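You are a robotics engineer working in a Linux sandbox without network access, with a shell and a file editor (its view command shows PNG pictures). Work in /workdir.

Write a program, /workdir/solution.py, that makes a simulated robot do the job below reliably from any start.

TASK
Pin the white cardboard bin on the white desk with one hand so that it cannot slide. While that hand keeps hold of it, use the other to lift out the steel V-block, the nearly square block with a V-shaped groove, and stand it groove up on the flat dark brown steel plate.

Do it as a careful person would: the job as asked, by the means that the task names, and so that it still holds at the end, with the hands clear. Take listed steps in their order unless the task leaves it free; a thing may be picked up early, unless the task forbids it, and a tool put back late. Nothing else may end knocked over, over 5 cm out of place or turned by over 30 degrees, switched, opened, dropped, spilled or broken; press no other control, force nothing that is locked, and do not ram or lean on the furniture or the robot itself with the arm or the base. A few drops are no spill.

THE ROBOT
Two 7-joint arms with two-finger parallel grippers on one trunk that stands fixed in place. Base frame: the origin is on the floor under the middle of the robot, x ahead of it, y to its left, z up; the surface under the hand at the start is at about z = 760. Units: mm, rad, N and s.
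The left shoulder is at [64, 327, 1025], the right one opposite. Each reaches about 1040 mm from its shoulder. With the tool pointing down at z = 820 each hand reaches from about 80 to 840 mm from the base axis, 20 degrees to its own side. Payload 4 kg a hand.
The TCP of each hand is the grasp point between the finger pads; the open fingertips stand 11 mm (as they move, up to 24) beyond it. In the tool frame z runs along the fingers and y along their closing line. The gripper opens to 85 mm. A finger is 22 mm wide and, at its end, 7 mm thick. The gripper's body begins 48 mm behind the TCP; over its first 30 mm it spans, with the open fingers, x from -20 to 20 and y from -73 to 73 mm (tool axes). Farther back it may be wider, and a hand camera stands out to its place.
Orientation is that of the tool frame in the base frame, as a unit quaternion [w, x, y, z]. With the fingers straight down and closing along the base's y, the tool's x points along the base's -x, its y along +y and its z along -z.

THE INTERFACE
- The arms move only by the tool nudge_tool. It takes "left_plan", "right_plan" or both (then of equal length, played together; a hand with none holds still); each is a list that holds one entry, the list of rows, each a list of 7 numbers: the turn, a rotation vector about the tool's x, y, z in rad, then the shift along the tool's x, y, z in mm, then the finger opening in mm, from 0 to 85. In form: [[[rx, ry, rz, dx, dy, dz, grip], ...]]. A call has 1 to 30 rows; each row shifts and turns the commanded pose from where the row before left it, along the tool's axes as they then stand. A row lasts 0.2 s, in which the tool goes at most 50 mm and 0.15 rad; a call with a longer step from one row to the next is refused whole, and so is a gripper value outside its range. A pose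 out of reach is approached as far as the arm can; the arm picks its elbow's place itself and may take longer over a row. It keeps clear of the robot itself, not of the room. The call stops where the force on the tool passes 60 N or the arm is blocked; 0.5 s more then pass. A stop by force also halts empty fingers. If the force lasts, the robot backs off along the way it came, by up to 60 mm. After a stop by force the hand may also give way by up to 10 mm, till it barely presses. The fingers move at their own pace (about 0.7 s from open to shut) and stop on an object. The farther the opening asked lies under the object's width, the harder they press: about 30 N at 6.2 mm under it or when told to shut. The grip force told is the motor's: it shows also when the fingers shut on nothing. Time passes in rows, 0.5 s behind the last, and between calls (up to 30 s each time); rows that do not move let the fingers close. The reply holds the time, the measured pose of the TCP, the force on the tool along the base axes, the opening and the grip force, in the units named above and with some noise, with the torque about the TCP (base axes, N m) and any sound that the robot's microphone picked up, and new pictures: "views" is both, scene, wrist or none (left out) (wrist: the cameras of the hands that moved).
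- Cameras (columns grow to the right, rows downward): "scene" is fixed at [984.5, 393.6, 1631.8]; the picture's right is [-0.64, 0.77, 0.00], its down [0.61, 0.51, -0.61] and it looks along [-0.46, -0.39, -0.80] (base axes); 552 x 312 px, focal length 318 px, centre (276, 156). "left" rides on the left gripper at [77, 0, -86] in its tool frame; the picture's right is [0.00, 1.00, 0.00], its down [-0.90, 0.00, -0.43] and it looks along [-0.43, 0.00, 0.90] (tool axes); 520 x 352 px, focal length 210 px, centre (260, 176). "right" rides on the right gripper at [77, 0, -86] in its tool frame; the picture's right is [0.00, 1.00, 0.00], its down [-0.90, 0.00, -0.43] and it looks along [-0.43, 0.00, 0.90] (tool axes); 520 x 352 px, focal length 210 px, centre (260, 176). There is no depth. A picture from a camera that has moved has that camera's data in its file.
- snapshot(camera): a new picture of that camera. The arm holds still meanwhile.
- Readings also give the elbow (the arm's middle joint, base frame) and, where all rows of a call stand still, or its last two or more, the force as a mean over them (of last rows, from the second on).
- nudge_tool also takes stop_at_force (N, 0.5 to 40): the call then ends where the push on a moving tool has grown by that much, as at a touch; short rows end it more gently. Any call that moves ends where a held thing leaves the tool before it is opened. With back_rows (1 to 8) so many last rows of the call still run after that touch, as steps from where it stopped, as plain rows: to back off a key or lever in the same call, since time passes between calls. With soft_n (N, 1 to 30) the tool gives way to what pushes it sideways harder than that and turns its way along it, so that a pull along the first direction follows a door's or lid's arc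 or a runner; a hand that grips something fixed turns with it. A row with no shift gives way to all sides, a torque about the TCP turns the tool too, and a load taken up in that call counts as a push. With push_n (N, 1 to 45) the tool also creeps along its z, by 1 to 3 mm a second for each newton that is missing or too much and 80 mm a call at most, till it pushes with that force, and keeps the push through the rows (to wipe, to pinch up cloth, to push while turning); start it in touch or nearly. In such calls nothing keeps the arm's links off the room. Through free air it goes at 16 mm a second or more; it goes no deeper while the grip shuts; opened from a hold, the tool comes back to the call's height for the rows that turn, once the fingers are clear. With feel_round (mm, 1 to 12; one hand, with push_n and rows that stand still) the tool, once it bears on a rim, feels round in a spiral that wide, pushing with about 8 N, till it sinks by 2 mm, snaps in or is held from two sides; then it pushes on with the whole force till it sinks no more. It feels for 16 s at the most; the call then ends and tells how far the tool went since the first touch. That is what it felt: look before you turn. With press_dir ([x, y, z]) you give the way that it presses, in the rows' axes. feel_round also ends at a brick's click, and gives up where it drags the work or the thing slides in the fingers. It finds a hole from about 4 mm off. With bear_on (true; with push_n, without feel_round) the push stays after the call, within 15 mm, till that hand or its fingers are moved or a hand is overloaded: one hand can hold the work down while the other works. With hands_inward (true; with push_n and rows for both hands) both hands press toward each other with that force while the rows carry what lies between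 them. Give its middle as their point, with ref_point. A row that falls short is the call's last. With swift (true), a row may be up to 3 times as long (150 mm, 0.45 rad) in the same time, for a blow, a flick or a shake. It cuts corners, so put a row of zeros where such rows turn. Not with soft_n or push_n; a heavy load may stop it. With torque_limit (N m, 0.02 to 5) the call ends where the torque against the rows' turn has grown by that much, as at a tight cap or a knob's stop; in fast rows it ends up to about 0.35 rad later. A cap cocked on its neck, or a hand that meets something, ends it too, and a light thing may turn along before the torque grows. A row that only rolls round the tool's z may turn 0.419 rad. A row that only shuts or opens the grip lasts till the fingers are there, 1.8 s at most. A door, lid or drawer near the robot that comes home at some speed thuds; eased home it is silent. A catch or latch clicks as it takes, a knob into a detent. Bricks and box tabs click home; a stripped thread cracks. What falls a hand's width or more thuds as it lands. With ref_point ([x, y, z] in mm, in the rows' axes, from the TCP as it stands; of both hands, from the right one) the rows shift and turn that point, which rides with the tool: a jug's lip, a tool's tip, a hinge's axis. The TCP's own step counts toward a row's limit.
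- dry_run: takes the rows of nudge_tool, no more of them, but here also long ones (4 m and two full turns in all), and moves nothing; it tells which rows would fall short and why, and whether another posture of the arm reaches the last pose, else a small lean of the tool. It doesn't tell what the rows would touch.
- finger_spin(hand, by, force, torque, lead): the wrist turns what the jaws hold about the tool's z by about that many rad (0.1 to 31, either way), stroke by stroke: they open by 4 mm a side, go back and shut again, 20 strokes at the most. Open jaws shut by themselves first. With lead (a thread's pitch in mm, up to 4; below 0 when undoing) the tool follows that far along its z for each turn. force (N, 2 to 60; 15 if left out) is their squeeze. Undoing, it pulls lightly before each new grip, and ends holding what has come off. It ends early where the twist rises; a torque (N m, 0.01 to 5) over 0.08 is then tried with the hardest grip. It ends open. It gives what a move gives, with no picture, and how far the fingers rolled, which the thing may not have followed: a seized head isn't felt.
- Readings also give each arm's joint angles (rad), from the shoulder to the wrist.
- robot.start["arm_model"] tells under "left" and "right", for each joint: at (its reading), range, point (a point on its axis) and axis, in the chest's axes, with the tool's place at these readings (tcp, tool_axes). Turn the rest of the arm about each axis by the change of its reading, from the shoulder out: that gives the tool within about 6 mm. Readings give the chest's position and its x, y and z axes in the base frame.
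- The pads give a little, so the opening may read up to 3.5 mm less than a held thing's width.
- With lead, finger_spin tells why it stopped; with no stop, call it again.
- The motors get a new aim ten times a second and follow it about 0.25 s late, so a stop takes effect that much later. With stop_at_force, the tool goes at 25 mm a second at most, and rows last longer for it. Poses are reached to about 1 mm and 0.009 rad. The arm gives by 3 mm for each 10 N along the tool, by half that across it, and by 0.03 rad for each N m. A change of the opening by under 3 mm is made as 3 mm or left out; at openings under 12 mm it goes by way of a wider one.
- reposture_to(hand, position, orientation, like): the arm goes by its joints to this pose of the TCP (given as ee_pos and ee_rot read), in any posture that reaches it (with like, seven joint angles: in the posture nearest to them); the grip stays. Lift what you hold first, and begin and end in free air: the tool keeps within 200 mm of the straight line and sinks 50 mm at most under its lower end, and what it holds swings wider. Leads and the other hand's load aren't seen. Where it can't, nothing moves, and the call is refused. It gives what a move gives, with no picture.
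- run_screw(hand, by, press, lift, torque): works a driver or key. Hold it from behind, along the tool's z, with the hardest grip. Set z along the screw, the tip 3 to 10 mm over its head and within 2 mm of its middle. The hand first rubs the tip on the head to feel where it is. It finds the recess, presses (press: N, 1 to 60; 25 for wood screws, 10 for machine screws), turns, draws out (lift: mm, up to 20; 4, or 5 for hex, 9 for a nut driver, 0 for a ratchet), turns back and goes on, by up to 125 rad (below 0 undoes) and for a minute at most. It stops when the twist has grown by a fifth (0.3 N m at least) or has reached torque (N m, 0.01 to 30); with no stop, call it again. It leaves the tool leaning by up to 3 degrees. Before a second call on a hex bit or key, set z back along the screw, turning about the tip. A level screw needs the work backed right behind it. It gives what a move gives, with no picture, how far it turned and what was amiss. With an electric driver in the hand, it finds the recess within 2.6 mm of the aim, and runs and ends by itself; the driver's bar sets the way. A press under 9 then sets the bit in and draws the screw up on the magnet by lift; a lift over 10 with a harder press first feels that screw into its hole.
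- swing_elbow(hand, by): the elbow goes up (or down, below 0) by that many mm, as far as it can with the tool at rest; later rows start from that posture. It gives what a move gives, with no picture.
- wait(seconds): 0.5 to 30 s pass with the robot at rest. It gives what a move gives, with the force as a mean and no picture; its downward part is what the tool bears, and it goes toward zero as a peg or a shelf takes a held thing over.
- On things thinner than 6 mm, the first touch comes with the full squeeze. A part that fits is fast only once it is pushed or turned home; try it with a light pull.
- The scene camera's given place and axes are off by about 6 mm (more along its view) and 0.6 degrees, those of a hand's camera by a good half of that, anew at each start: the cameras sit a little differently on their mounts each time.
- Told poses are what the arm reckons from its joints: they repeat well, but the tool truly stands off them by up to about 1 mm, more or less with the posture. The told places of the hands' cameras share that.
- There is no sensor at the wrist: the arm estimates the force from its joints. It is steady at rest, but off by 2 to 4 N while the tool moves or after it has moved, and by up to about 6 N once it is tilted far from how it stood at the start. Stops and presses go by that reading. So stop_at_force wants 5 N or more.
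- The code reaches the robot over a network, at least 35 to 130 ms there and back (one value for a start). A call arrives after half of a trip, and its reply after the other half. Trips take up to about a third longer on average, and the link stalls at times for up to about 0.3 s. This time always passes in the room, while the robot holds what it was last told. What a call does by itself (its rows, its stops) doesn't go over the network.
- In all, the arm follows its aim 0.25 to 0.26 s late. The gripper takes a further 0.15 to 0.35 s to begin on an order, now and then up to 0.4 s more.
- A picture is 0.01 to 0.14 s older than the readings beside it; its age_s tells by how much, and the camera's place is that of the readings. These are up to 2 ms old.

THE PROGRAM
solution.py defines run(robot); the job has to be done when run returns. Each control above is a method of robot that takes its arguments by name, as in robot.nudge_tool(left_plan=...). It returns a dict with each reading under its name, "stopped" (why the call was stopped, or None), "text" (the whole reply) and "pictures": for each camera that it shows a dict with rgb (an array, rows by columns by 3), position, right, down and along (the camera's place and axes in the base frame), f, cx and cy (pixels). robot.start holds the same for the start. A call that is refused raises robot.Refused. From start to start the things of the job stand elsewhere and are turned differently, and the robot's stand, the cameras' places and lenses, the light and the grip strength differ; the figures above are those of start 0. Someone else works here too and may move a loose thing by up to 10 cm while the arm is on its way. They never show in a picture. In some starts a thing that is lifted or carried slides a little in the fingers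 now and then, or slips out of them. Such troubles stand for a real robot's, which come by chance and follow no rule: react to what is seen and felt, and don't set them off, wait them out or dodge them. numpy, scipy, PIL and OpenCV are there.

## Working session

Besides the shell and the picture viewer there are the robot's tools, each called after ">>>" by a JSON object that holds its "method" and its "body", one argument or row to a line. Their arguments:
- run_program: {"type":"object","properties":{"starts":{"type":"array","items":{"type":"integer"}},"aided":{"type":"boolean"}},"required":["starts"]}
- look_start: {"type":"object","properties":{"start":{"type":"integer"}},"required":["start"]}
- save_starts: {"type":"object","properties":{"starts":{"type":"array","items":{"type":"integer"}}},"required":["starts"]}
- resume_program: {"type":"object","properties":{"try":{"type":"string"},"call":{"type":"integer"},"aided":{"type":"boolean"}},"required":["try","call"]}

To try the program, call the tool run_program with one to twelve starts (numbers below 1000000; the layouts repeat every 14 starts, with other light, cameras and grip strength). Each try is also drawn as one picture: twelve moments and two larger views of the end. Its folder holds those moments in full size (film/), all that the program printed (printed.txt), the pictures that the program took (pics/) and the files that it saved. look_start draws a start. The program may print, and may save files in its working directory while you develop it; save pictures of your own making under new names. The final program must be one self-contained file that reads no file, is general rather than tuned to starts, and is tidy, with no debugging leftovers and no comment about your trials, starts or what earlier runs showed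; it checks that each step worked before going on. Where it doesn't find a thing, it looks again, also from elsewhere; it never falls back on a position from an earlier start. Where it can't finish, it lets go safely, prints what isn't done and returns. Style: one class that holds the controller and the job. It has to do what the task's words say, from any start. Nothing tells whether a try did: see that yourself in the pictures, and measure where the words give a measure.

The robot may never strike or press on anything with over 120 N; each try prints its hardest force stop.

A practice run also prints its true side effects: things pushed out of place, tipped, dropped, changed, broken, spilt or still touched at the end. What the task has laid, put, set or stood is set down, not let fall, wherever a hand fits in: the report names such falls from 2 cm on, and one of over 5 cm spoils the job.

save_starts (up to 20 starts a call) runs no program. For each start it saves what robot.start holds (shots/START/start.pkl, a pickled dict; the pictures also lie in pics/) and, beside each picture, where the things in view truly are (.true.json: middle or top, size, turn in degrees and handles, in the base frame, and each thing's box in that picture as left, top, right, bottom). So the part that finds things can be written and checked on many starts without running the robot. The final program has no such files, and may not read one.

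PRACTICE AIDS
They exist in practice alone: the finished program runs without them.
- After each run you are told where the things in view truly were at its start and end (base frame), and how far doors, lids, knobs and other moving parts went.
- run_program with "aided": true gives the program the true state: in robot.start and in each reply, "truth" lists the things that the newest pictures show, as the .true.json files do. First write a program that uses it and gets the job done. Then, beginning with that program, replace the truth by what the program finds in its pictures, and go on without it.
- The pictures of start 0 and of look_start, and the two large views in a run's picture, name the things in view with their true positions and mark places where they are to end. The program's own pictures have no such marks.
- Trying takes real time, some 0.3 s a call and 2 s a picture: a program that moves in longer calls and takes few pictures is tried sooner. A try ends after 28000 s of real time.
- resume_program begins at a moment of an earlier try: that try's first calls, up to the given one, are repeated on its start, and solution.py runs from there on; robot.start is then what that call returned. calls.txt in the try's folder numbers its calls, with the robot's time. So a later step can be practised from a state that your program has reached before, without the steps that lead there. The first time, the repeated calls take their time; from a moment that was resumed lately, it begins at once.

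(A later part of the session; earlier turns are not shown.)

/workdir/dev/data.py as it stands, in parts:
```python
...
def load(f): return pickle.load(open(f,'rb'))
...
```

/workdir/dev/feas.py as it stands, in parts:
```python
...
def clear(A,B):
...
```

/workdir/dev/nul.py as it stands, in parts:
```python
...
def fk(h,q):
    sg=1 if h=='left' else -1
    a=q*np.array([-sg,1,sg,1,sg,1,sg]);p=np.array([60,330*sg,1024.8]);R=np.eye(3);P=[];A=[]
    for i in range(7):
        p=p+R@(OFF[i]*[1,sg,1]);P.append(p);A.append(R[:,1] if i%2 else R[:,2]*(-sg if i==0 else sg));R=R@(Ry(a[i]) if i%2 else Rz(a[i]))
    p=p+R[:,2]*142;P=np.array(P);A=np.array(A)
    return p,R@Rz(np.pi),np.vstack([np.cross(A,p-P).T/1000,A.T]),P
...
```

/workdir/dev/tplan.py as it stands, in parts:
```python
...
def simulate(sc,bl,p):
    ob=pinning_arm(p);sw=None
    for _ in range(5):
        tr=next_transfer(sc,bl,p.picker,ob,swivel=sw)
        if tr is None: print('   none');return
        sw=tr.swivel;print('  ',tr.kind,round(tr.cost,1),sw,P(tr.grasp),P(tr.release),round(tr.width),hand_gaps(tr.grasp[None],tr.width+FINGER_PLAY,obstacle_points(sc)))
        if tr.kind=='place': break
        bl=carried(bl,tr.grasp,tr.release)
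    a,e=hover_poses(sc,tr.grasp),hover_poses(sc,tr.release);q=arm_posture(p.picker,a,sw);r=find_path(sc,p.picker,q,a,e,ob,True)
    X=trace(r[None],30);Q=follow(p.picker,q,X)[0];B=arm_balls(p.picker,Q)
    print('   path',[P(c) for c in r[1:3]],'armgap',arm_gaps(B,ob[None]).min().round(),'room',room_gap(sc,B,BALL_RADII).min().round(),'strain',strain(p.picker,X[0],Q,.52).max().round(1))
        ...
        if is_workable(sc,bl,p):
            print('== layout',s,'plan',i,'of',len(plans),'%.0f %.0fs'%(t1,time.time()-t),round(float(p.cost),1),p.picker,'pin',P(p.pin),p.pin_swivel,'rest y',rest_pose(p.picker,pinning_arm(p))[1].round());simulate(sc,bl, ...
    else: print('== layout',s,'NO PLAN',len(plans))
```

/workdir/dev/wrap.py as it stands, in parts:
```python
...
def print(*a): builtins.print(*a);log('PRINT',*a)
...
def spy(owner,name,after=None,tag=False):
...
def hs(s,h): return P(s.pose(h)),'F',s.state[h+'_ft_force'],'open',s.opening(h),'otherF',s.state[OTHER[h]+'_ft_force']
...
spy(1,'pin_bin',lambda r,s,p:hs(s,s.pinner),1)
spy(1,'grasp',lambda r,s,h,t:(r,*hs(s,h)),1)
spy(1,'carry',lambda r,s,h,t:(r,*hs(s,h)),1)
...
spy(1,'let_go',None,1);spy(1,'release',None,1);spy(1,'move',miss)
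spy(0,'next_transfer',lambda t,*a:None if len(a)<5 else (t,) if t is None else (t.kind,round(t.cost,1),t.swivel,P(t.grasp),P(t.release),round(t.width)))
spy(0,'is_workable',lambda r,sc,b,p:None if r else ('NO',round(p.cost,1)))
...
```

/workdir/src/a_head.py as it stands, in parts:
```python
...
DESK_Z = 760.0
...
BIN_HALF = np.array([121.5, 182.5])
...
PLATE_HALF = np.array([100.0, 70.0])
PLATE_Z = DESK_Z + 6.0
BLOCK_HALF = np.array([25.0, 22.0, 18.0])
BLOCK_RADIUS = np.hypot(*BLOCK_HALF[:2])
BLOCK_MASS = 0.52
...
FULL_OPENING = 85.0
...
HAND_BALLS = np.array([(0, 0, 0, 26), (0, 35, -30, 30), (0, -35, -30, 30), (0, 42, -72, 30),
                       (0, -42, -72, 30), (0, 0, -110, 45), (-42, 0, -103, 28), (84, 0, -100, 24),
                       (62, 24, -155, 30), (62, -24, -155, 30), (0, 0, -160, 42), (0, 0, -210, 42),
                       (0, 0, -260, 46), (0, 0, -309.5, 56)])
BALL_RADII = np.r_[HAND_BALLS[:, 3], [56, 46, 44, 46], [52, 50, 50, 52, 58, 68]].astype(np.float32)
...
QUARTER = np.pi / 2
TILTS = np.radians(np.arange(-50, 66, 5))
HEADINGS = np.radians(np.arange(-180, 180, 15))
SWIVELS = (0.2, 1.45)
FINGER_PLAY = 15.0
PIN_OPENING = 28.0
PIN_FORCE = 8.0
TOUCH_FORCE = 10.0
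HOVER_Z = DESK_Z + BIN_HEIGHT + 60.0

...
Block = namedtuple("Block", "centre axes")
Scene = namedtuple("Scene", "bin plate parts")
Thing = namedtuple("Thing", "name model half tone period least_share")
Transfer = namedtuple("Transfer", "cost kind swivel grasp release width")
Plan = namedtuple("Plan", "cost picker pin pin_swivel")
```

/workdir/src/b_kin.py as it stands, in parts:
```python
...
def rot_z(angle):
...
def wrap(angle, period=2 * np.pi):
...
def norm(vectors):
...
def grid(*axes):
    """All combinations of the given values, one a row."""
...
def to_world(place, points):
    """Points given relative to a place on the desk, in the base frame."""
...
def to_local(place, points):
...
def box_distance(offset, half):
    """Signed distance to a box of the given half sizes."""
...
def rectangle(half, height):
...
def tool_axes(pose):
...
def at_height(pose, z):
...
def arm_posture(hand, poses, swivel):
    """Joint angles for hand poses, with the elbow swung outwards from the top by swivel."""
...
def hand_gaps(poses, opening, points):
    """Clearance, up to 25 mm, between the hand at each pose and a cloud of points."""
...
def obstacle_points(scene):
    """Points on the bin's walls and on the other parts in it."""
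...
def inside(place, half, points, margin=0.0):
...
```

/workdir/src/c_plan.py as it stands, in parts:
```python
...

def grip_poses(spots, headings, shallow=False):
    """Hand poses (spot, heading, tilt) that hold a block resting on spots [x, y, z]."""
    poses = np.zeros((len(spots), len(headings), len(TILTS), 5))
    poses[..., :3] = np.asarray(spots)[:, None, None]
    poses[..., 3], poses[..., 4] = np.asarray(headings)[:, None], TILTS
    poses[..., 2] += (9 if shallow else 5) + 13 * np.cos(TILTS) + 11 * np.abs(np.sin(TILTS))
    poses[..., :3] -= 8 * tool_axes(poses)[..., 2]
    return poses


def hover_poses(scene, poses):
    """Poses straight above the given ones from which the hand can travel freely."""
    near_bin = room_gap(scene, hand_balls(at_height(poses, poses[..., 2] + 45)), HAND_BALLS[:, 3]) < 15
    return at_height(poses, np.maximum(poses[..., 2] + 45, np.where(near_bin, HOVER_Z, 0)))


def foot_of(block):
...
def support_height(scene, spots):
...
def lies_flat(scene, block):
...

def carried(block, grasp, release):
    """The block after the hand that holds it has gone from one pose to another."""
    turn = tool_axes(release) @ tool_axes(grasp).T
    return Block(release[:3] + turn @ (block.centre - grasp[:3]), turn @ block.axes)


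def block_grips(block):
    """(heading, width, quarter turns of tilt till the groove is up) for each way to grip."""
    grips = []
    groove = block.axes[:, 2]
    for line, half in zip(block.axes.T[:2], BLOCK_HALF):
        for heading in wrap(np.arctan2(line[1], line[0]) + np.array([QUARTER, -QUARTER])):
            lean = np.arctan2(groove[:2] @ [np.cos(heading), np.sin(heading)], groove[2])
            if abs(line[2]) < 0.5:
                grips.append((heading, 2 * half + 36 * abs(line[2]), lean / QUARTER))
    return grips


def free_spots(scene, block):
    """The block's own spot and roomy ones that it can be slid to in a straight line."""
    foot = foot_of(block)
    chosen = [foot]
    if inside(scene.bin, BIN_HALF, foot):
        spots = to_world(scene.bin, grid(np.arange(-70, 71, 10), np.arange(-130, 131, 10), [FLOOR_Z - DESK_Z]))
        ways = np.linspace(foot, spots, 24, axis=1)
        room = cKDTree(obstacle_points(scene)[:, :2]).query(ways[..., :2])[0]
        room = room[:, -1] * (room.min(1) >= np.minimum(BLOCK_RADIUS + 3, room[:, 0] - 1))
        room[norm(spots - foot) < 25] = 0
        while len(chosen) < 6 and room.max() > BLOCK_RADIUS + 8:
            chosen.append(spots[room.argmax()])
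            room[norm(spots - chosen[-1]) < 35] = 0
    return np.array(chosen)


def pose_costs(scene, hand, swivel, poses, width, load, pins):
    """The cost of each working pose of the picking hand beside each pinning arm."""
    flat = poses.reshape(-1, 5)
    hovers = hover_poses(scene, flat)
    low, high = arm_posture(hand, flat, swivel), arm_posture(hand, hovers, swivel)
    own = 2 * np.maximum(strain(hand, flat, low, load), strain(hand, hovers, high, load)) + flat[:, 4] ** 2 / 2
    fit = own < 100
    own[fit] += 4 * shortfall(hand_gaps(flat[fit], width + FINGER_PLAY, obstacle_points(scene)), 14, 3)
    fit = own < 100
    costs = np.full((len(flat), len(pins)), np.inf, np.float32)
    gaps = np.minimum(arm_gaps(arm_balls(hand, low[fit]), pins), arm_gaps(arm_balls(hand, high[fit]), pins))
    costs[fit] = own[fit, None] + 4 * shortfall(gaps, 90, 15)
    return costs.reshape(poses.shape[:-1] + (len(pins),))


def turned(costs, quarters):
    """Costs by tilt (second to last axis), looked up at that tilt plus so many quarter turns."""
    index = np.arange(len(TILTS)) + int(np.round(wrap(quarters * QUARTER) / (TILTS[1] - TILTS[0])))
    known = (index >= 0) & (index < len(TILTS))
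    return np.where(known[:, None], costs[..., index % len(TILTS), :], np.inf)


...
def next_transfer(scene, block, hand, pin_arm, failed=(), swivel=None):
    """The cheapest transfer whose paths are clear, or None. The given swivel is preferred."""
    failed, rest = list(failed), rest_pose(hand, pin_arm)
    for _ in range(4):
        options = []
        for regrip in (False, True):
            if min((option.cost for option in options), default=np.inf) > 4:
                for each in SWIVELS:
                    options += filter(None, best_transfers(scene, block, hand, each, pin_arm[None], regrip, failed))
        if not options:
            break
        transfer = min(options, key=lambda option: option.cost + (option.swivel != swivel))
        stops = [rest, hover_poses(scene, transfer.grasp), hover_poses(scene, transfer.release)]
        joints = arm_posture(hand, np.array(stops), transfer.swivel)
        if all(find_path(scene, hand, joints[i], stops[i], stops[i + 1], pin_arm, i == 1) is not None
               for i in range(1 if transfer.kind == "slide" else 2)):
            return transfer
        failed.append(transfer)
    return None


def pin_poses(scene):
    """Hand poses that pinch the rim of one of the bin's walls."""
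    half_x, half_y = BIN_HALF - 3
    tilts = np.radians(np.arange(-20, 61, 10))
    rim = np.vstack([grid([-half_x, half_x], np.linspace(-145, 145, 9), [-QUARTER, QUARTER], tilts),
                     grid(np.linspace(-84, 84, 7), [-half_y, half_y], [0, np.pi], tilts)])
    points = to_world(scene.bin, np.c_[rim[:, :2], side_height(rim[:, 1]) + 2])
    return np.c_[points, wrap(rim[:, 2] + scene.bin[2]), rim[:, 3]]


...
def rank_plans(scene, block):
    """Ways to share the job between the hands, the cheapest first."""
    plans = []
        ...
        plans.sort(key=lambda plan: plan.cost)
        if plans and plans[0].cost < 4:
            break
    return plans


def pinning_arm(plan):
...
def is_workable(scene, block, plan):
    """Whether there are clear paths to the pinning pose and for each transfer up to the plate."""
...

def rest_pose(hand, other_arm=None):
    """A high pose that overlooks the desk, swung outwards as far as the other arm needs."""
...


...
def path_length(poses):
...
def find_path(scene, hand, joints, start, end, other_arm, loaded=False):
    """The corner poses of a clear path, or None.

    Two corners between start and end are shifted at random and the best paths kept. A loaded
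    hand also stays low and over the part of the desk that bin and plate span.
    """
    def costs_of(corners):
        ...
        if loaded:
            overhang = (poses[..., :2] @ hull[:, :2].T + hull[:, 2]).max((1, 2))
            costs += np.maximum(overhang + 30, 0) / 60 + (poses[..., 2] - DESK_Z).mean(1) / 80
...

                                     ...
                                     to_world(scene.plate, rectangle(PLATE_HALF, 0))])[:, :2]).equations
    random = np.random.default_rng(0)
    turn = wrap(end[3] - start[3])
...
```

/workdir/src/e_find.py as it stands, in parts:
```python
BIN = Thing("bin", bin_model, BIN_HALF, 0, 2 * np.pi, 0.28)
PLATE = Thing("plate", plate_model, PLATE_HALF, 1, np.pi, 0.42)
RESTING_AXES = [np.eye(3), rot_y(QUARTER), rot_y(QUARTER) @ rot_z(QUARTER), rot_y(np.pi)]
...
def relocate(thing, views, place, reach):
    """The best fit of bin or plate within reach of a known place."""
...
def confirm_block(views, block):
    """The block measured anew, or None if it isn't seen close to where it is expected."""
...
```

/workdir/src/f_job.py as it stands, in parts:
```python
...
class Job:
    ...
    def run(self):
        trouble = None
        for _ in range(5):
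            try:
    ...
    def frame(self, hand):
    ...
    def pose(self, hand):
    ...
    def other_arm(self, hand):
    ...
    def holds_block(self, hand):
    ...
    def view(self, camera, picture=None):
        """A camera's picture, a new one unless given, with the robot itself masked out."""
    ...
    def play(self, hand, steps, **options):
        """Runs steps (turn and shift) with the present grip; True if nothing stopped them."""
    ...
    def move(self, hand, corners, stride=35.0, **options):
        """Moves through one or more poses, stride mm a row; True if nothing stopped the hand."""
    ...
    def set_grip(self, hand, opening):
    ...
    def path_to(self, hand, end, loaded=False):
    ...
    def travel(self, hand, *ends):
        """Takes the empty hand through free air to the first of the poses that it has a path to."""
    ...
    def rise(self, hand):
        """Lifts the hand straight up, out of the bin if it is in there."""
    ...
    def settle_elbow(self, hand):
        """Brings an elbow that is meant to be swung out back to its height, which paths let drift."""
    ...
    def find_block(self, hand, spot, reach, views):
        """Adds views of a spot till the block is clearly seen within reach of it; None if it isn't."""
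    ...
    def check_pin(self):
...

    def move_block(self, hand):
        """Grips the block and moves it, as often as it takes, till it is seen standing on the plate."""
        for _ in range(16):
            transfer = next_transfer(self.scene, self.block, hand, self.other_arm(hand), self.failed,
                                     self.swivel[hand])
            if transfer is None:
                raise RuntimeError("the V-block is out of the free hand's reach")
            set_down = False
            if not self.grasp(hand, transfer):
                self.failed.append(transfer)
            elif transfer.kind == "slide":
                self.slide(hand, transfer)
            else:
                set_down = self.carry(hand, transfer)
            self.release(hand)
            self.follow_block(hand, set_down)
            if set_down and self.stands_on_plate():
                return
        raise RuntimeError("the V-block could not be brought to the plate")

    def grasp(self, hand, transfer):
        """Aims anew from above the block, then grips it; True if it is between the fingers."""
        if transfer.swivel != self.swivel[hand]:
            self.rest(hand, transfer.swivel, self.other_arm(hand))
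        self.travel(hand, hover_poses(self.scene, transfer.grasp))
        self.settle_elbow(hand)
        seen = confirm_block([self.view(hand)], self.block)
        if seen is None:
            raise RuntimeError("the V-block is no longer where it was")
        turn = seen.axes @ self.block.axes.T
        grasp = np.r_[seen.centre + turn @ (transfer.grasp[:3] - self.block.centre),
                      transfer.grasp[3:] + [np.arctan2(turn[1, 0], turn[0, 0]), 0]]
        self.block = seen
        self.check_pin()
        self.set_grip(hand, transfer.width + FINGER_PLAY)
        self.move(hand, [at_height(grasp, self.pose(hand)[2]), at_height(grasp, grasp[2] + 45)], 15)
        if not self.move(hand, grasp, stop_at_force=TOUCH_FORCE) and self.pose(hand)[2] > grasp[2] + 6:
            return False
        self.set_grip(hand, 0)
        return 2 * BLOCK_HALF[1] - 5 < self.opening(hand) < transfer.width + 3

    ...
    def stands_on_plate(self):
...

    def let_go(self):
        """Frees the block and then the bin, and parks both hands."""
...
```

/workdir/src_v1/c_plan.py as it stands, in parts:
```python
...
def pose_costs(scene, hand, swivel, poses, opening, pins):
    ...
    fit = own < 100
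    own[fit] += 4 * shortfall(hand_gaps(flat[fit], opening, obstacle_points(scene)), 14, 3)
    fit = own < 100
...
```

```bash
cd /workdir && rm -rf src_v2 && cp -r src src_v2 && cat > dev/ed.py <<'E'
def sub(f,a,b,n=1):
    f='/workdir/'+f;s=open(f).read();assert a in s,(f,a);open(f,'w').write(s.replace(a,b,n))
def between(f,a,b,new):
    f='/workdir/'+f;s=open(f).read();i=s.index(a);j=s.index(b,i) if b else len(s);open(f,'w').write(s[:i]+new+s[j:])
E
python - <<'E'
exec(open('/workdir/dev/ed.py').read())
sub('src/a_head.py','TOUCH_FORCE = 10.0','TOUCH_FORCE = 10.0\nDRAG_FORCE = 12.0')
sub('src/a_head.py','SWIVELS =','GROOVE_WAYS = np.array([(0, 0, 1), (1, 0, 0), (0, 0, -1), (-1, 0, 0), (0, 1, 0), (0, -1, 0)])\nSWIVELS =')
f='src/c_plan.py'
between(f,'def grip_poses(','def hover_poses','''def hand_poses(spots, headings, depth, height):
    """Poses (spot, heading, tilt) that put a point depth beyond the TCP at a height above each spot."""
    poses = np.zeros((len(spots), len(headings), len(TILTS), 5))
    poses[..., :3] = np.asarray(spots)[:, None, None]
    poses[..., 3], poses[..., 4] = np.asarray(headings)[:, None], TILTS
    poses[..., 2] += height + 11 * np.abs(np.sin(TILTS))
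    poses[..., :3] -= depth * tool_axes(poses)[..., 2]
    return poses


def grip_poses(centres, headings, shallow=False):
    """Poses that hold a block with its centre at each of the given points."""
    return hand_poses(centres, headings, 8, 4 * shallow + 13 * (np.cos(TILTS) - 1))


def press_poses(tops):
    """Poses that set the shut fingertips on each of the given points."""
    return hand_poses(tops, HEADINGS, 24, 0)


''')
between(f,'def block_grips(','def pose_costs','''def block_grips(block):
    """(heading, width, the groove's way as the hand sees it, tilt that levels the block) of each grip."""
    grips = []
    upright = block.axes[:, np.abs(block.axes[2]).argmax()]
    for line, half in zip(block.axes.T, BLOCK_HALF):
        for heading in wrap(np.arctan2(line[1], line[0]) + np.array([QUARTER, -QUARTER])):
            way = (GROOVE_WAYS @ (block.axes[:, 2] @ rot_z(heading))).argmax()
            ahead, _, up = upright @ rot_z(heading)
            if abs(line[2]) < 0.5:
                grips.append((heading, 2 * half + 40 * abs(line[2]), way, np.arctan(ahead / up)))
    return grips


def overhang(scene, points):
    """How far points lie outside the part of the desk that bin and plate span."""
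    corners = np.vstack([to_world(scene.bin, rectangle(BIN_HALF, 0)), to_world(scene.plate, rectangle(PLATE_HALF, 0))])
    sides = ConvexHull(corners[:, :2]).equations
    return (points[..., :2] @ sides[:, :2].T + sides[:, 2]).max(-1)


def free_spots(scene, block):
    """The block's own spot and roomy ones that it can be slid to in a straight line."""
    spots = block.centre + grid(*[np.arange(-150, 151, 10)] * 2, [0])
    ways = np.linspace(block.centre, spots, 24, axis=1)
    room = np.minimum(cKDTree(obstacle_points(scene)[:, :2]).query(ways[..., :2])[0],
                      np.abs(box_distance(to_local(scene.plate, ways)[..., :2], PLATE_HALF)))
    passable = room.min(1) >= np.minimum(BLOCK_RADIUS + 3, room[:, 0] - 2)
    enough = min(BLOCK_RADIUS + 8, room[0, 0] + 8)
    room = np.minimum(room[:, -1], 30 - overhang(scene, spots)) * passable
    room[norm(spots - block.centre) < 25] = 0
    chosen = [block.centre]
    while len(chosen) < 7 and room.max() > enough:
        chosen.append(spots[room.argmax()])
        room[norm(spots - chosen[-1]) < 35] = 0
    return np.array(chosen)


''')
sub(f,'def pose_costs(scene, hand, swivel, poses, width, load, pins):','def pose_costs(scene, hand, swivel, poses, opening, load, pins):')
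sub(f,'hand_gaps(flat[fit], width + FINGER_PLAY, obstacle','hand_gaps(flat[fit], opening, obstacle')
between(f,'def turned(','def pin_poses','''def tilted(costs, angle):
    """Costs by tilt (second to last axis), looked up at that tilt plus an angle."""
    index = np.arange(len(TILTS)) + int(np.round(angle / (TILTS[1] - TILTS[0])))
    known = (index >= 0) & (index < len(TILTS))
    return np.where(known[:, None], costs[..., index % len(TILTS), :], np.inf)


def with_regrips(remaining, costs):
    """The costs that remain once the block is put down, if it may be picked up a few times more.

    Remaining costs go by groove's way, spot and heading; pose costs by spot, heading and tilt.
    """
    for _ in range(4):
        held = np.array([(costs + each[:, :, None]).min((0, 1)) for each in remaining])
        held[:4] = np.min([tilted(np.roll(held[:4], roll, 0), roll * QUARTER) for roll in (-1, 0, 1)], 0)
        picked = np.array([(costs + each).min(2) for each in held]) + 4
        picked[4:] += 4
        for _ in range(4):
            picked = np.roll(picked[[0, 5, 2, 4, 1, 3]], -len(HEADINGS) // 4, 2)
            remaining = np.minimum(remaining, picked)
    return remaining


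def best_transfers(scene, block, hand, swivel, pins, regrip, failed=()):
    """For each pinning arm, the first transfer of the cheapest way onto the plate, or None.

    With regrip, the block may first be slid, dragged by its top, or put down elsewhere and
    rolled over, till a grip fits that stands it on the plate. Grips that have failed cost more.
    """
    def costs_at(poses, opening, load=0.0):
        costs = pose_costs(scene, hand, swivel, poses, opening, load, pins)
        for apart in (poses - transfer.grasp for transfer in failed if transfer.swivel == swivel):
            costs[(norm(apart[..., :3]) < 20) & (norm(wrap(apart[..., 3:])) < 0.2)] += 15
        return costs

    def consider(kind, grasps, ends, totals, opening):
        grasps, totals = np.broadcast_to(grasps, ends.shape).reshape(-1, 5), totals.reshape(-1, len(pins))
        for pin in np.flatnonzero(totals.min(0) < best):
            choice = totals[:, pin].argmin()
            best[pin], release = totals[choice, pin], ends.reshape(-1, 5)[choice].copy()
            foot = foot_of(carried(block, grasps[choice], release))
            release[2] += support_height(scene, foot) - foot[2]
            transfers[pin] = Transfer(best[pin], kind, swivel, grasps[choice], release, opening)

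    best, transfers = np.full(len(pins), 100.0), [None] * len(pins)
    widest = 2 * BLOCK_HALF[0] + FINGER_PLAY
    on_plate = np.vstack([[0, 0, 0], grid([-50, 50], [-22, 22], [0])])
    nearby = free_spots(scene, block) if regrip else np.zeros((0, 3))
    spots = np.vstack([to_world(scene.plate, on_plate), nearby])
    put = grip_poses(at_height(spots, support_height(scene, spots) + BLOCK_HALF[2]), HEADINGS)
    put_costs = costs_at(put, widest, BLOCK_MASS)
    remaining = np.full((len(GROOVE_WAYS), len(spots), len(HEADINGS), len(pins)), np.inf, np.float32)
    remaining[0, :len(on_plate)] = norm(on_plate)[:, None, None] / 50
    if regrip:
        remaining = with_regrips(remaining, put_costs)
        put_costs[len(on_plate)] = np.inf
    for heading, width, way, slope in block_grips(block):
        grasps = grip_poses([block.centre], [heading])
        grasp_costs = costs_at(grasps, width + FINGER_PLAY, BLOCK_MASS) + 4 * (way > 3)
        for roll in (-1, 0, 1) if way < 4 else [0]:
            angle, end_way = slope + roll * QUARTER, (way - roll) % 4 if way < 4 else way
            totals = grasp_costs + tilted(put_costs + remaining[end_way][:, :, None], angle)
            consider("lift", grasps, tilted(put, angle), totals, width + FINGER_PLAY)
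    if not regrip:
        return transfers

    remaining = remaining[:, len(on_plate):, :, None] + norm(nearby - block.centre)[:, None, None, None] / 200
    slid = grip_poses(nearby, HEADINGS, True)
    slid_costs = costs_at(slid, widest)
    for heading, width, way, _ in block_grips(block) if lies_flat(scene, block) else ():
        for skew in (0.0, -0.2, 0.2):
            grasps = grip_poses([block.centre], [heading + skew], True)
            opening = width + FINGER_PLAY + 28 * abs(skew)
            turns = wrap(HEADINGS - heading - skew)
            passed = (turns * turns[:, None] >= 0) & (np.abs(turns) <= np.abs(turns[:, None]))
            passed[:, np.abs(turns).argmin()] = True
            totals = np.stack([slid_costs[:, headings].max(1) for headings in passed], 1) + remaining[way]
            totals += costs_at(grasps, opening) + np.abs(turns)[:, None, None] / 4 + 4 * abs(skew) + 2
            consider("slide", grasps, slid, totals, opening)
    if best.min() > 20:
        heading, _, way, _ = block_grips(block)[0]
        presses = press_poses(nearby + block.centre - foot_of(block))
        press_costs = costs_at(presses, 0.0)
        totals = press_costs[0] + press_costs + remaining[way][:, [np.abs(wrap(HEADINGS - heading)).argmin()]] + 15
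        totals[0] = np.inf
        consider("drag", presses[0], presses, totals, 0.0)
    return transfers


def next_transfer(scene, block, hand, pin_arm, failed=(), swivel=None):
    """The cheapest transfer whose paths are clear, or None. The given swivel is preferred."""
    failed, rest = list(failed), rest_pose(hand, pin_arm)
    for _ in range(5):
        options = []
        for regrip in (False, True):
            if min((option.cost for option in options), default=np.inf) > 4:
                for each in SWIVELS:
                    options += filter(None, best_transfers(scene, block, hand, each, pin_arm[None], regrip, failed))
        if not options:
            break
        transfer = min(options, key=lambda option: option.cost + (option.swivel != swivel))
        stops = [rest, hover_poses(scene, transfer.grasp), hover_poses(scene, transfer.release)]
        joints = arm_posture(hand, np.array(stops), transfer.swivel)
        if all(find_path(scene, hand, joints[i], stops[i], stops[i + 1], pin_arm, i == 1) is not None
               for i in range(2 if transfer.kind == "lift" else 1)):
            return transfer
        failed.append(transfer)
    return None


''')
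between(f,'''    for _ in range(4):
        transfer = next_transfer(scene, block, picker''','def rest_pose','''    for _ in range(7):
        transfer = next_transfer(scene, block, picker, pin_arm)
        if transfer is None:
            break
        block = carried(block, transfer.grasp, transfer.release)
        if stands_on_plate(scene, block):
            return True
    return False


''')
sub(f,'def carried(','''def stands_on_plate(scene, block):
    corners = block.centre + rectangle(BLOCK_HALF, 0) @ block.axes.T
    return block.axes[2, 2] > 0.99 and inside(scene.plate, PLATE_HALF, corners).all()


def carried(''')
sub(f,'''    hand also stays low and over the part of the desk that bin and plate span.''','''    hand also stays low, over the desk, and not over the other hand or the other parts.''')
between(f,'''            overhang = (poses''','''    random = np''','''            exposure = (poses[..., 2] - DESK_Z) / 100 + 2 * (underneath.query(poses[..., :2])[0] < 40)
            costs += (exposure[:, 1:] * path_length(poses)).sum(1) / 400
            costs += np.maximum(overhang(scene, poses).max(1) + 30, 0) / 50
        return costs, risk.max(1)

    radii = BALL_RADII.copy()
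    if loaded:
        radii[0] += 12
        underneath = cKDTree(np.vstack([other_arm[:len(HAND_BALLS)], to_world(scene.bin, scene.parts)])[:, :2])
''')
f='src/f_job.py'
between(f,'    def move_block(','    def let_go','''    def move_block(self, hand):
        """Moves the block, as often as it takes, till it has been set down on the plate and stands there."""
        for _ in range(20):
            transfer = next_transfer(self.scene, self.block, hand, self.other_arm(hand), self.failed,
                                     self.swivel[hand])
            if transfer is None:
                raise RuntimeError("the V-block is out of the free hand's reach")
            set_down, grasp = False, self.aim(hand, transfer)
            if grasp is None or not self.take_hold(hand, grasp, transfer.opening):
                self.failed.append(transfer)
            elif transfer.kind == "drag":
                self.drag(hand, transfer)
            elif transfer.kind == "slide":
                self.slide(hand, transfer)
            else:
                set_down = self.carry(hand, transfer)
            self.release(hand)
            self.follow_block(hand)
            if set_down and stands_on_plate(self.scene, self.block):
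                return
        raise RuntimeError("the V-block could not be brought to the plate")

    def aim(self, hand, transfer):
        """Goes above the block; returns the grasp as corrected from there, or None if the block is gone."""
        if transfer.swivel != self.swivel[hand]:
            self.rest(hand, transfer.swivel, self.other_arm(hand))
        self.travel(hand, hover_poses(self.scene, transfer.grasp))
        self.settle_elbow(hand)
        seen = confirm_block([self.view(hand)], self.block)
        if seen is None:
            return None
        turn, offset = seen.axes @ self.block.axes.T, transfer.grasp[:3] - self.block.centre
        self.block = seen
        return np.r_[seen.centre + turn @ offset, transfer.grasp[3:] + [np.arctan2(turn[1, 0], turn[0, 0]), 0]]

    def take_hold(self, hand, grasp, opening):
        """Grips the block or, with no opening, sets the fingertips on it; True if it is felt there."""
        self.check_pin()
        self.set_grip(hand, opening)
        if not self.move(hand, [at_height(grasp, self.pose(hand)[2]), at_height(grasp, grasp[2] + 45)], 15):
            return False
        if opening == 0:
            touched = not self.move(hand, at_height(grasp, grasp[2] - 20), 3, stop_at_force=TOUCH_FORCE)
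            return touched and self.pose(hand)[2] < grasp[2] + 6
        self.move(hand, grasp, stop_at_force=TOUCH_FORCE)
        if self.pose(hand)[2] > grasp[2] + 6:
            return False
        self.set_grip(hand, 0)
        return self.holds_block(hand) and self.opening(hand) < opening - FINGER_PLAY + 4

    def shift_block(self, hand, corners, stride, **options):
        """Moves the hand and keeps track of the block in it; True if nothing stopped the hand."""
        start = self.pose(hand)
        free = self.move(hand, corners, stride, **options)
        self.block = carried(self.block, start, self.pose(hand))
        if not free:
            self.play(hand, np.zeros((3, 6)))
        return free

    def drag(self, hand, transfer):
        """Presses on the block's top and draws it to where the fingers fit beside it."""
        corners = np.tile(self.pose(hand), (5, 1))
        corners[-1, :2] += transfer.release[:2] - transfer.grasp[:2]
        self.shift_block(hand, corners, 4, push_n=DRAG_FORCE, press_dir=(-self.frame(hand)[1][2]).tolist())
        self.failed.append(transfer)

    def slide(self, hand, transfer):
        """Slides the block over its support, then turns it there."""
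        corners = np.tile(self.pose(hand), (4, 1))
        corners[:3, 2] += 1
        corners[1:, :2] = transfer.release[:2]
        corners[2:, 3] += wrap(transfer.release[3] - corners[0, 3])
        if not self.shift_block(hand, corners, 8):
            self.failed.append(transfer)

    def carry(self, hand, transfer):
        """Lifts the block, carries it over and sets it down; False if it didn't get there."""
        if not (self.shift_block(hand, hover_poses(self.scene, self.pose(hand)), 15) and self.holds_block(hand)):
            return False
        path = self.path_to(hand, hover_poses(self.scene, transfer.release), True)
        if path is None:
            self.failed.append(transfer)
            return False
        if not (self.shift_block(hand, path, 25) and self.holds_block(hand)):
            return False
        if inside(self.scene.plate, PLATE_HALF, transfer.release[:3]):
            if relocate(PLATE, [self.view(hand)], self.scene.plate, 6).share < 0.3:
                self.shift_block(hand, path[::-1], 25)
                raise RuntimeError("the plate is no longer where it was")
        return self.set_down(hand, transfer.release)

    def set_down(self, hand, pose):
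        """Lowers the block to a pose, and on till it is felt to rest; True if it is still held then."""
        below = at_height(pose, pose[2] - 10)
        return not self.shift_block(hand, below, 3, stop_at_force=TOUCH_FORCE) and self.holds_block(hand)

    def release(self, hand):
        """Opens the hand, once what it holds is resting, and lifts it clear."""
        if self.holds_block(hand) and foot_of(self.block)[2] > PLATE_Z + 25:
            self.set_down(hand, at_height(self.pose(hand), DESK_Z + 30))
        if self.holds_block(hand) or hand == self.pinner:
            self.set_grip(hand, max(PIN_OPENING, self.opening(hand) + FINGER_PLAY))
        self.rise(hand)
        self.set_grip(hand, FULL_OPENING)

    def follow_block(self, hand):
        """Finds the block near where it was last known, and measures the bin or plate under it anew."""
        views = [self.view(hand)]
        block = self.find_block(hand, self.block.centre, 130, views)
        if block is None:
            raise RuntimeError("the V-block was lost from sight")
        self.block = block
        for thing in (BIN, PLATE):
            place = getattr(self.scene, thing.name)
            if inside(place, thing.half, block.centre):
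                fit = relocate(thing, views, place, 21)
                if fit.share < thing.least_share:
                    raise RuntimeError(f"the {thing.name} is no longer where it was")
                self.scene = self.scene._replace(**{thing.name: fit.place[[0, 1, 3]]})

''')
f='dev/wrap.py'
sub(f,"spy(1,'grasp',lambda r,s,h,t:(r,*hs(s,h)),1)","spy(1,'take_hold',lambda r,s,h,*t:(r,*hs(s,h)),1);spy(1,'aim',None,1);spy(1,'drag',lambda r,s,h,t:hs(s,h),1)")
sub(f,'round(t.width)','round(t.opening)')
f='dev/tplan.py'
sub(f,'round(tr.width),hand_gaps(tr.grasp[None],tr.width+FINGER_PLAY,','round(tr.opening),hand_gaps(tr.grasp[None],tr.opening,')
sub(f,"""        if tr.kind=='place': break
        bl=carried(bl,tr.grasp,tr.release)""","""        bl=carried(bl,tr.grasp,tr.release)
        if stands_on_plate(sc,bl): break""")
sub(f,'range(5)','range(7)')
sub(f,";simulate(sc,bl,p);break",";simulate(sc,bl,p);pickle.dump((tuple(sc),tuple(p)),open(f'/tmp/plan{s}.pkl','wb'));break")
E
(python dev/tplan.py 0 1 2 3 4 5 6 > /tmp/o1 &  python dev/tplan.py 7 8 9 10 11 12 13 > /tmp/o2; wait); cat /tmp/o1 /tmp/o2
```

```text
== layout 0 plan 0 of 6 6 8s 1.9 left pin [600, 48, 852, -85, -20] 1.45 rest y 330.0
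== layout 7 plan 0 of 11 4 8s 12.4 right pin [969, 236, 852, -46, 60] 0.2 rest y -330.0Traceback (most recent call last):
  File "/workdir/dev/tplan.py", line 20, in <module>
    print('== layout',s,'plan',i,'of',len(plans),'%.0f %.0fs'%(t1,time.time()-t),round(float(p.cost),1),p.picker,'pin',P(p.pin),p.pin_swivel,'rest y',rest_pose(p.picker,pinning_arm(p))[1].round());simulate(sc,bl,p);pickle.dump((tuple(sc),tuple(p)),open(f'/tmp/plan{s}.pkl','wb'));break
                                                                                                                                                                                                     ~~~~~~~~^^^^^^^^^
  File "/workdir/dev/tplan.py", line 8, in simulate
    sw=tr.swivel;print('  ',tr.kind,round(tr.cost,1),sw,P(tr.grasp),P(tr.release),round(tr.opening),hand_gaps(tr.grasp[None],tr.opening,obstacle_points(sc)))
                                                                                        ^^^^^^^^^^
AttributeError: 'Transfer' object has no attribute 'opening'
Traceback (most recent call last):
  File "/workdir/dev/tplan.py", line 20, in <module>
    print('== layout',s,'plan',i,'of',len(plans),'%.0f %.0fs'%(t1,time.time()-t),round(float(p.cost),1),p.picker,'pin',P(p.pin),p.pin_swivel,'rest y',rest_pose(p.picker,pinning_arm(p))[1].round());simulate(sc,bl,p);pickle.dump((tuple(sc),tuple(p)),open(f'/tmp/plan{s}.pkl','wb'));break
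                                                                                                                                                                                                     ~~~~~~~~^^^^^^^^^
  File "/workdir/dev/tplan.py", line 8, in simulate
    sw=tr.swivel;print('  ',tr.kind,round(tr.cost,1),sw,P(tr.grasp),P(tr.release),round(tr.opening),hand_gaps(tr.grasp[None],tr.opening,obstacle_points(sc)))
                                                                                        ^^^^^^^^^^
AttributeError: 'Transfer' object has no attribute 'opening'
```

```bash
cd /workdir && sed -i 's/swivel grasp release width/swivel grasp release opening/' src/a_head.py
(python dev/tplan.py 0 1 2 3 4 5 6 > /tmp/o1 &  python dev/tplan.py 7 8 9 10 11 12 13 > /tmp/o2; wait); cat /tmp/o1 /tmp/o2
```

```text
== layout 0 plan 0 of 6 14 18s 1.9 left pin [600, 48, 852, -85, -20] 1.45 rest y 330.0
   lift 0.3 1.45 [826, 204, 792, 29, 30] [412, -197, 795, -75, 30] 59 [13.3]
   path [[571, 226, 905, 7, 25], [390, -36, 851, -58, 36]] armgap 53.0 room 29.0 strain 0.0
== layout 1 plan 0 of 12 7 10s 0.1 right pin [599, 166, 852, 77, 0] 1.45 rest y -330.0
   lift 0.1 0.2 [735, -5, 791, 10, 15] [723, -257, 794, -90, 15] 65 [25.]
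   path [[713, -140, 914, -14, 10], [704, -226, 839, -76, 15]] armgap 100.0 room 31.0 strain 0.0
== layout 2 plan 0 of 2 11 26s 15.5 left pin [576, 358, 852, 51, 60] 1.45 rest y 478.0
   lift 12.1 0.2 [831, 293, 792, -15, 25] [772, 299, 792, 60, 25] 59 [11.]
   lift 7.4 0.2 [771, 298, 791, 60, 40] [784, -155, 794, -30, 40] 59 [13.5]
   path [[662, 148, 912, 28, 32], [772, 35, 857, 6, 35]] armgap 26.0 room 28.0 strain 0.5
== layout 3 plan 0 of 6 20 30s 12.5 left pin [838, 65, 852, 38, 40] 0.2 rest y 330.0
   lift 10.3 1.45 [714, 275, 791, -118, 15] [801, 244, 791, -30, 15] 65 [25.]
   lift 5.4 1.45 [797, 246, 788, -30, 60] [717, -303, 791, -30, 60] 65 [7.2]
   path [[639, 243, 911, -26, 57], [640, -103, 823, -58, 69]] armgap 64.0 room 33.0 strain 0.4
== layout 4 plan 0 of 6 6 9s 3.1 left pin [607, 190, 852, 15, 50] 0.2 rest y 478.0
   lift 1.2 0.2 [725, 399, 792, 38, 25] [604, -67, 795, -105, 25] 59 [11.5]
   path [[798, 154, 912, -4, 17], [713, -1, 878, -59, 17]] armgap 69.0 room 34.0 strain 0.0
== layout 5 plan 0 of 18 21 27s 6.5 left pin [591, 84, 825, 21, 60] 0.2 rest y 330.0
   lift 4.4 0.2 [648, 177, 792, -135, 30] [741, -165, 795, -45, 30] 59 [12.8]
   path [[697, 105, 911, -109, 25], [747, -27, 826, -73, 28]] armgap 62.0 room 34.0 strain 0.7
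== layout 6 plan 0 of 9 14 21s 12.1 right pin [670, 199, 852, 11, 30] 1.45 rest y -330.0
   slide 11.9 1.45 [881, 171, 793, 35, 55] [830, 132, 793, 30, 55] 59 [8.8]
   lift 2.0 1.45 [831, 132, 790, 30, 50] [782, -161, 793, -30, 50] 59 [10.8]
   path [[898, -65, 911, 13, 54], [828, -119, 852, 3, 47]] armgap 63.0 room 34.0 strain 0.2
== layout 7 plan 0 of 11 14 25s 12.4 right pin [969, 236, 852, -46, 60] 0.2 rest y -330.0
   slide 8.6 1.45 [865, -11, 795, -12, 45] [866, -13, 795, 15, 45] 71 [17.4]
   lift 1.0 1.45 [865, -12, 791, 4, 45] [785, -283, 794, -45, 45] 65 [11.8]
   path [[808, -142, 911, -5, 41], [774, -271, 838, -43, 47]] armgap 177.0 room 34.0 strain 0.1
== layout 8 plan 0 of 15 16 21s 6.1 left pin [652, 147, 842, 80, 30] 0.2 rest y 330.0
   lift 4.4 1.45 [830, 169, 790, -76, 50] [678, -127, 793, 15, 50] 59 [8.]
   path [[611, 316, 991, -50, 21], [464, -119, 915, -6, 48]] armgap 20.0 room 37.0 strain 0.7
== layout 9 plan 0 of 6 8 15s 18.0 left pin [818, 36, 852, 9, 30] 1.45 rest y 330.0
   slide 16.1 1.45 [954, 231, 794, 22, 50] [904, 203, 794, 0, 50] 65 [7.6]
   lift 3.7 1.45 [904, 202, 791, 11, 45] [684, -90, 794, -15, 45] 59 [12.6]
   path [[739, 209, 928, -4, 44], [608, 2, 882, -18, 53]] armgap 40.0 room 35.0 strain 0.0
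== layout 10 plan 0 of 12 3 5s 0.5 right pin [648, 302, 852, 80, 0] 0.2 rest y -330.0
   lift 0.5 1.45 [783, 101, 791, 13, 40] [851, -159, 794, -15, 40] 65 [19.5]
   path [[800, 6, 918, 1, 38], [823, -75, 900, -7, 34]] armgap 101.0 room 34.0 strain 0.0
== layout 11 plan 0 of 9 4 6s 0.5 right pin [436, 64, 852, 152, -20] 1.45 rest y -330.0
   lift 0.5 1.45 [575, 260, 792, 86, 30] [762, -224, 795, -45, 30] 59 [12.2]
   path [[714, 117, 919, 63, 29], [775, -61, 820, 14, 46]] armgap 91.0 room 32.0 strain 0.0
== layout 12 plan 0 of 12 4 5s 2.5 right pin [727, 323, 852, 3, 0] 0.2 rest y -330.0
   lift 2.5 0.2 [602, 142, 791, -64, -15] [753, -209, 794, -135, -15] 65 [8.3]
   path [[615, -24, 899, -90, -19], [680, -105, 825, -103, -17]] armgap 104.0 room 30.0 strain 0.5
== layout 13 plan 0 of 9 3 6s 2.1 left pin [766, -44, 808, -161, -20] 1.45 rest y 330.0
   lift 0.4 1.45 [856, 115, 792, -47, 35] [368, -201, 795, -120, 35] 59 [13.8]
   path [[708, 121, 927, -60, 33], [447, -32, 821, -112, 40]] armgap 79.0 room 34.0 strain 0.0
```

```bash
cd /workdir && python - <<'E'
exec(open('/workdir/dev/ed.py').read())
f='src/c_plan.py'
sub('src/a_head.py','FINGER_PLAY =','LIFT_COST, GOOD_COST = 4.0, 8.0\nFINGER_PLAY =')
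sub(f,'for each in held]) + 4','for each in held]) + LIFT_COST')
sub(f,'BLOCK_MASS) + 4 * (way > 3)','BLOCK_MASS) + LIFT_COST + 4 * (way > 3)')
sub(f,'default=np.inf) > 4:','default=np.inf) > GOOD_COST:')
sub(f,'plans[0].cost < 4:','plans[0].cost < GOOD_COST:')
sub(f,'4 * abs(skew) + 2','4 * abs(skew) + 2 + 2 * (way > 3)')
E
cat > /tmp/mc.py <<'E'
exec(open('/workdir/dev/env.py').read())
rng=np.random.default_rng(int(sys.argv[1]))
def chain(sc,bl,p):
    out=[]
    for _ in range(7):
        tr=next_transfer(sc,bl,p.picker,pinning_arm(p))
        if tr is None: return False,out
        out.append('%s%.0f'%(tr.kind,tr.cost));bl=carried(bl,tr.grasp,tr.release)
        if stands_on_plate(sc,bl): return True,out
    return False,out
t0=time.time()
while time.time()-t0<400:
    s=rng.integers(14);sc,p=pickle.load(open(f'/tmp/plan{s}.pkl','rb'));sc=Scene(*sc);p=Plan(*p);b0=to_world(sc.bin,[54,-63,0]);O=obstacle_points(sc)
    while True:
        face=rng.choice(4,p=[.3,.3,.3,.1]);A=rot_z(rng.uniform(0,6.28))@RESTING_AXES[face]
        c=b0+rng.random()**2*(np.r_[sc.plate[:2],760]-b0)+rng.normal(size=3)*50;c[2]=support_height(sc,c)+abs(A[2])@BLOCK_HALF
        if box_distance((at_height(O,c[2])-c)@A,BLOCK_HALF).min()>2.5 and overhang(sc,c)<0: break
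    bl=Block(c,A);t=time.time();ok,out=chain(sc,bl,p);msg=''
    if not ok:
        ps=rank_plans(sc,bl);i=next((i for i,q in enumerate(ps) if is_workable(sc,bl,q)),None);msg='REPIN '+('FAIL %d'%len(ps) if i is None else f'{i} {ps[i].picker} {ps[i].cost:.0f}')
        if i is None: pickle.dump((s,c,A),open(f'/tmp/fail_{s}_{int(c[0])}.pkl','wb'))
    print(s,'face',face,c.round(),'binframe',to_local(sc.bin,c)[:2].round(),*out,msg,'%.0fs'%(time.time()-t),flush=True)
E
(python /tmp/mc.py 1 > /tmp/o1 2>&1 &  python /tmp/mc.py 2 > /tmp/o2 2>&1; wait); cat /tmp/o1 /tmp/o2 | sort -n
```

```text
0 face 1 [ 519. -168.  785.] binframe [-292.  278.] lift5  2s
0 face 1 [587. -10. 785.] binframe [-140.  197.] REPIN 0 right 7 32s
0 face 1 [801. 237. 788.] binframe [ 87. -38.] lift17 lift5  14s
0 face 1 [850. 242. 788.] binframe [ 88. -87.] drag30 slide11 lift6  10s
0 face 2 [ 510. -170.  782.] binframe [-293.  288.] lift15 lift5  6s
0 face 2 [565.  32. 782.] binframe [-97. 215.] REPIN 0 right 11 67s
1 face 1 [743.   8. 788.] binframe [ 58. -50.] lift13 lift5  6s
1 face 2 [725.  72. 785.] binframe [25.  9.] lift14 lift5  6s
1 face 2 [759. -44. 785.] binframe [ 85. -96.] slide23 lift11 lift5  12s
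2 face 1 [759. 328. 788.] binframe [35. 19.] lift12  4s
2 face 2 [ 872. -177.  788.] binframe [-286. -387.] REPIN 0 right 6 5s
2 face 2 [901.  21. 782.] binframe [-114. -285.] slide26 lift14  10s
2 face 3 [812. 314. 781.] binframe [ 57. -32.] slide29 lift26 slide18 lift13  29s
2 face 3 [819. -16. 778.] binframe [-194. -245.] slide38 lift29 lift19 lift14  18s
3 face 0 [672. 322. 781.] binframe [  56. -126.] lift16 lift9  14s
3 face 1 [ 798. -120.  785.] binframe [229. 300.] drag36 lift13  7s
3 face 1 [751. -21. 785.] binframe [206. 194.] REPIN 0 right 5 12s
3 face 2 [637. 207. 782.] binframe [155. -56.] lift9  4s
3 face 2 [764.  21. 782.] binframe [170. 168.] REPIN 0 right 9 29s
4 face 0 [ 614. -104.  784.] binframe [-405.  178.] lift7  2s
4 face 2 [626. -23. 788.] binframe [-330.  145.] slide17 lift10  5s
4 face 2 [652. 367. 785.] binframe [40. 19.] lift11  8s
4 face 3 [701. 143. 778.] binframe [-188.   30.] lift38 lift32 slide20 lift10  45s
5 face 0 [ 691. -148.  784.] binframe [ 371. -135.] lift7  2s
5 face 0 [647.  42. 778.] binframe [ 178. -108.] REPIN 0 right 4 8s
5 face 0 [649. 155. 781.] binframe [ 74. -66.] lift7  2s
5 face 0 [762.  58. 778.] binframe [204.   6.] lift8  5s
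5 face 1 [699.  92. 785.] binframe [150. -42.] slide27 lift10  11s
5 face 2 [692.  -3. 782.] binframe [236. -82.] slide17 lift7  4s
5 face 2 [698. -25. 782.] binframe [259. -85.] slide15 slide13 lift8  6s
5 face 3 [758.  33. 778.] binframe [226.  -7.] slide35 lift33 slide17 lift9  15s
6 face 0 [829. 177. 781.] binframe [67. -7.] lift9  3s
6 face 1 [849.  97. 788.] binframe [-16. -11.] lift15 lift5  4s
6 face 1 [853. -72. 791.] binframe [-182.   17.] slide9 lift5  9s
6 face 1 [854.  22. 788.] binframe [-90.  -2.] REPIN FAIL 0 6s
6 face 2 [849. 116. 785.] binframe [  3. -15.] drag39 slide23 lift18 slide9 lift5  17s
6 face 2 [913. -40. 782.] binframe [-163.  -48.] drag29 lift13 lift5  6s
6 face 3 [ 842. -108.  784.] binframe [-215.   34.] lift15 slide10 lift5  14s
7 face 0 [ 812. -207.  778.] binframe [ 153. -242.] lift4  2s
7 face 0 [851. -16. 781.] binframe [ 43. -81.] drag23 lift6  5s
7 face 0 [977. -61. 778.] binframe [163. -21.] REPIN FAIL 0 7s
7 face 1 [834. -52. 788.] binframe [  57. -117.] lift13 lift5  4s
7 face 1 [873.  16. 788.] binframe [ 35. -43.] lift5  1s
7 face 2 [ 852. -230.  788.] binframe [ 198. -229.] slide9 lift5  7s
7 face 2 [843. -81. 785.] binframe [  84. -132.] drag30 lift14 lift5  19s
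7 face 2 [849. -14. 785.] binframe [ 40. -80.] drag22 lift6  4s
7 face 3 [ 744. -169.  778.] binframe [  79. -264.] lift9 lift5  13s
7 face 3 [878. -42. 781.] binframe [ 81. -80.] slide15 lift12 lift5  13s
9 face 0 [906. 173. 781.] binframe [3. 1.] lift7  3s
9 face 0 [927. 191. 781.] binframe [ 18. -23.] lift8  2s
9 face 1 [771.  75. 788.] binframe [-73. 150.] REPIN FAIL 0 7s
9 face 2 [857. 138. 785.] binframe [-23.  55.] drag40 lift21 lift9  17s
10 face 0 [ 836. -206.  784.] binframe [ 155. -358.] lift4  1s
10 face 0 [ 884. -186.  784.] binframe [ 198. -330.] lift5  2s
10 face 0 [796.  92. 781.] binframe [ 63. -72.] lift5  3s
10 face 0 [861. -48. 778.] binframe [ 152. -199.] drag20 lift5  7s
10 face 1 [ 864. -114.  791.] binframe [ 166. -264.] lift5  3s
10 face 1 [ 879. -142.  791.] binframe [ 185. -288.] slide9 lift5  3s
10 face 1 [789. 107. 788.] binframe [ 54. -59.] lift17 slide9 lift5  8s
10 face 2 [ 823. -151.  788.] binframe [ 132. -307.] lift5  1s
10 face 2 [783.  62. 785.] binframe [  56. -104.] slide12 lift5  4s
11 face 0 [ 644. -200.  778.] binframe [-224.  315.] lift4  1s
11 face 0 [ 715. -211.  784.] binframe [-292.  292.] lift4  3s
11 face 0 [596. 154. 781.] binframe [-16.  25.] lift5  2s
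11 face 0 [707.  36. 778.] binframe [-168.   77.] lift6  4s
11 face 2 [ 768. -175.  788.] binframe [-322.  234.] lift5  1s
11 face 2 [536. 244. 785.] binframe [ 79. -26.] lift15 lift5  6s
11 face 2 [602. 201. 785.] binframe [  2. -20.] lift13 lift5  6s
12 face 0 [573. 117. 781.] binframe [ 79. -93.] lift9  8s
12 face 0 [701. -82. 778.] binframe [285.  26.] lift4  2s
12 face 1 [609. 149. 788.] binframe [ 49. -55.] slide12 lift6  6s
12 face 2 [673. -96. 782.] binframe [297.  -3.] slide7 lift5  8s
13 face 0 [411. -68. 778.] binframe [-427.  -86.] lift4  2s
13 face 0 [576. -55. 778.] binframe [-267. -128.] lift5  3s
13 face 1 [468. -60. 785.] binframe [-371.  -97.] lift5  2s
13 face 1 [633. -99. 785.] binframe [-228. -188.] REPIN 0 right 7 39s
13 face 2 [ 391. -144.  788.] binframe [-472. -152.] lift5  4s
13 face 2 [ 460. -172.  782.] binframe [-415. -201.] lift5  1s
13 face 2 [ 471. -130.  782.] binframe [-391. -165.] lift5  1s
13 face 2 [ 496. -118.  782.] binframe [-363. -162.] lift5  1s
13 face 2 [ 589. -103.  782.] binframe [-271. -178.] slide12 lift5  4s
13 face 2 [532. -87. 782.] binframe [-319. -144.] slide10 lift5  6s
13 face 2 [890.  52. 785.] binframe [  65. -129.] drag26 lift9 lift5  10s
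13 face 3 [677. -44. 778.] binframe [-168. -151.] REPIN 0 right 9 50s
13 face 3 [798. 163. 781.] binframe [13.  6.] lift12 lift6  8s
13 face 3 [862.  65. 781.] binframe [  42. -108.] slide18 lift12 lift6  9s
13 face 3 [878. 113. 781.] binframe [ 73. -67.] slide19 lift12 lift6  21s
```

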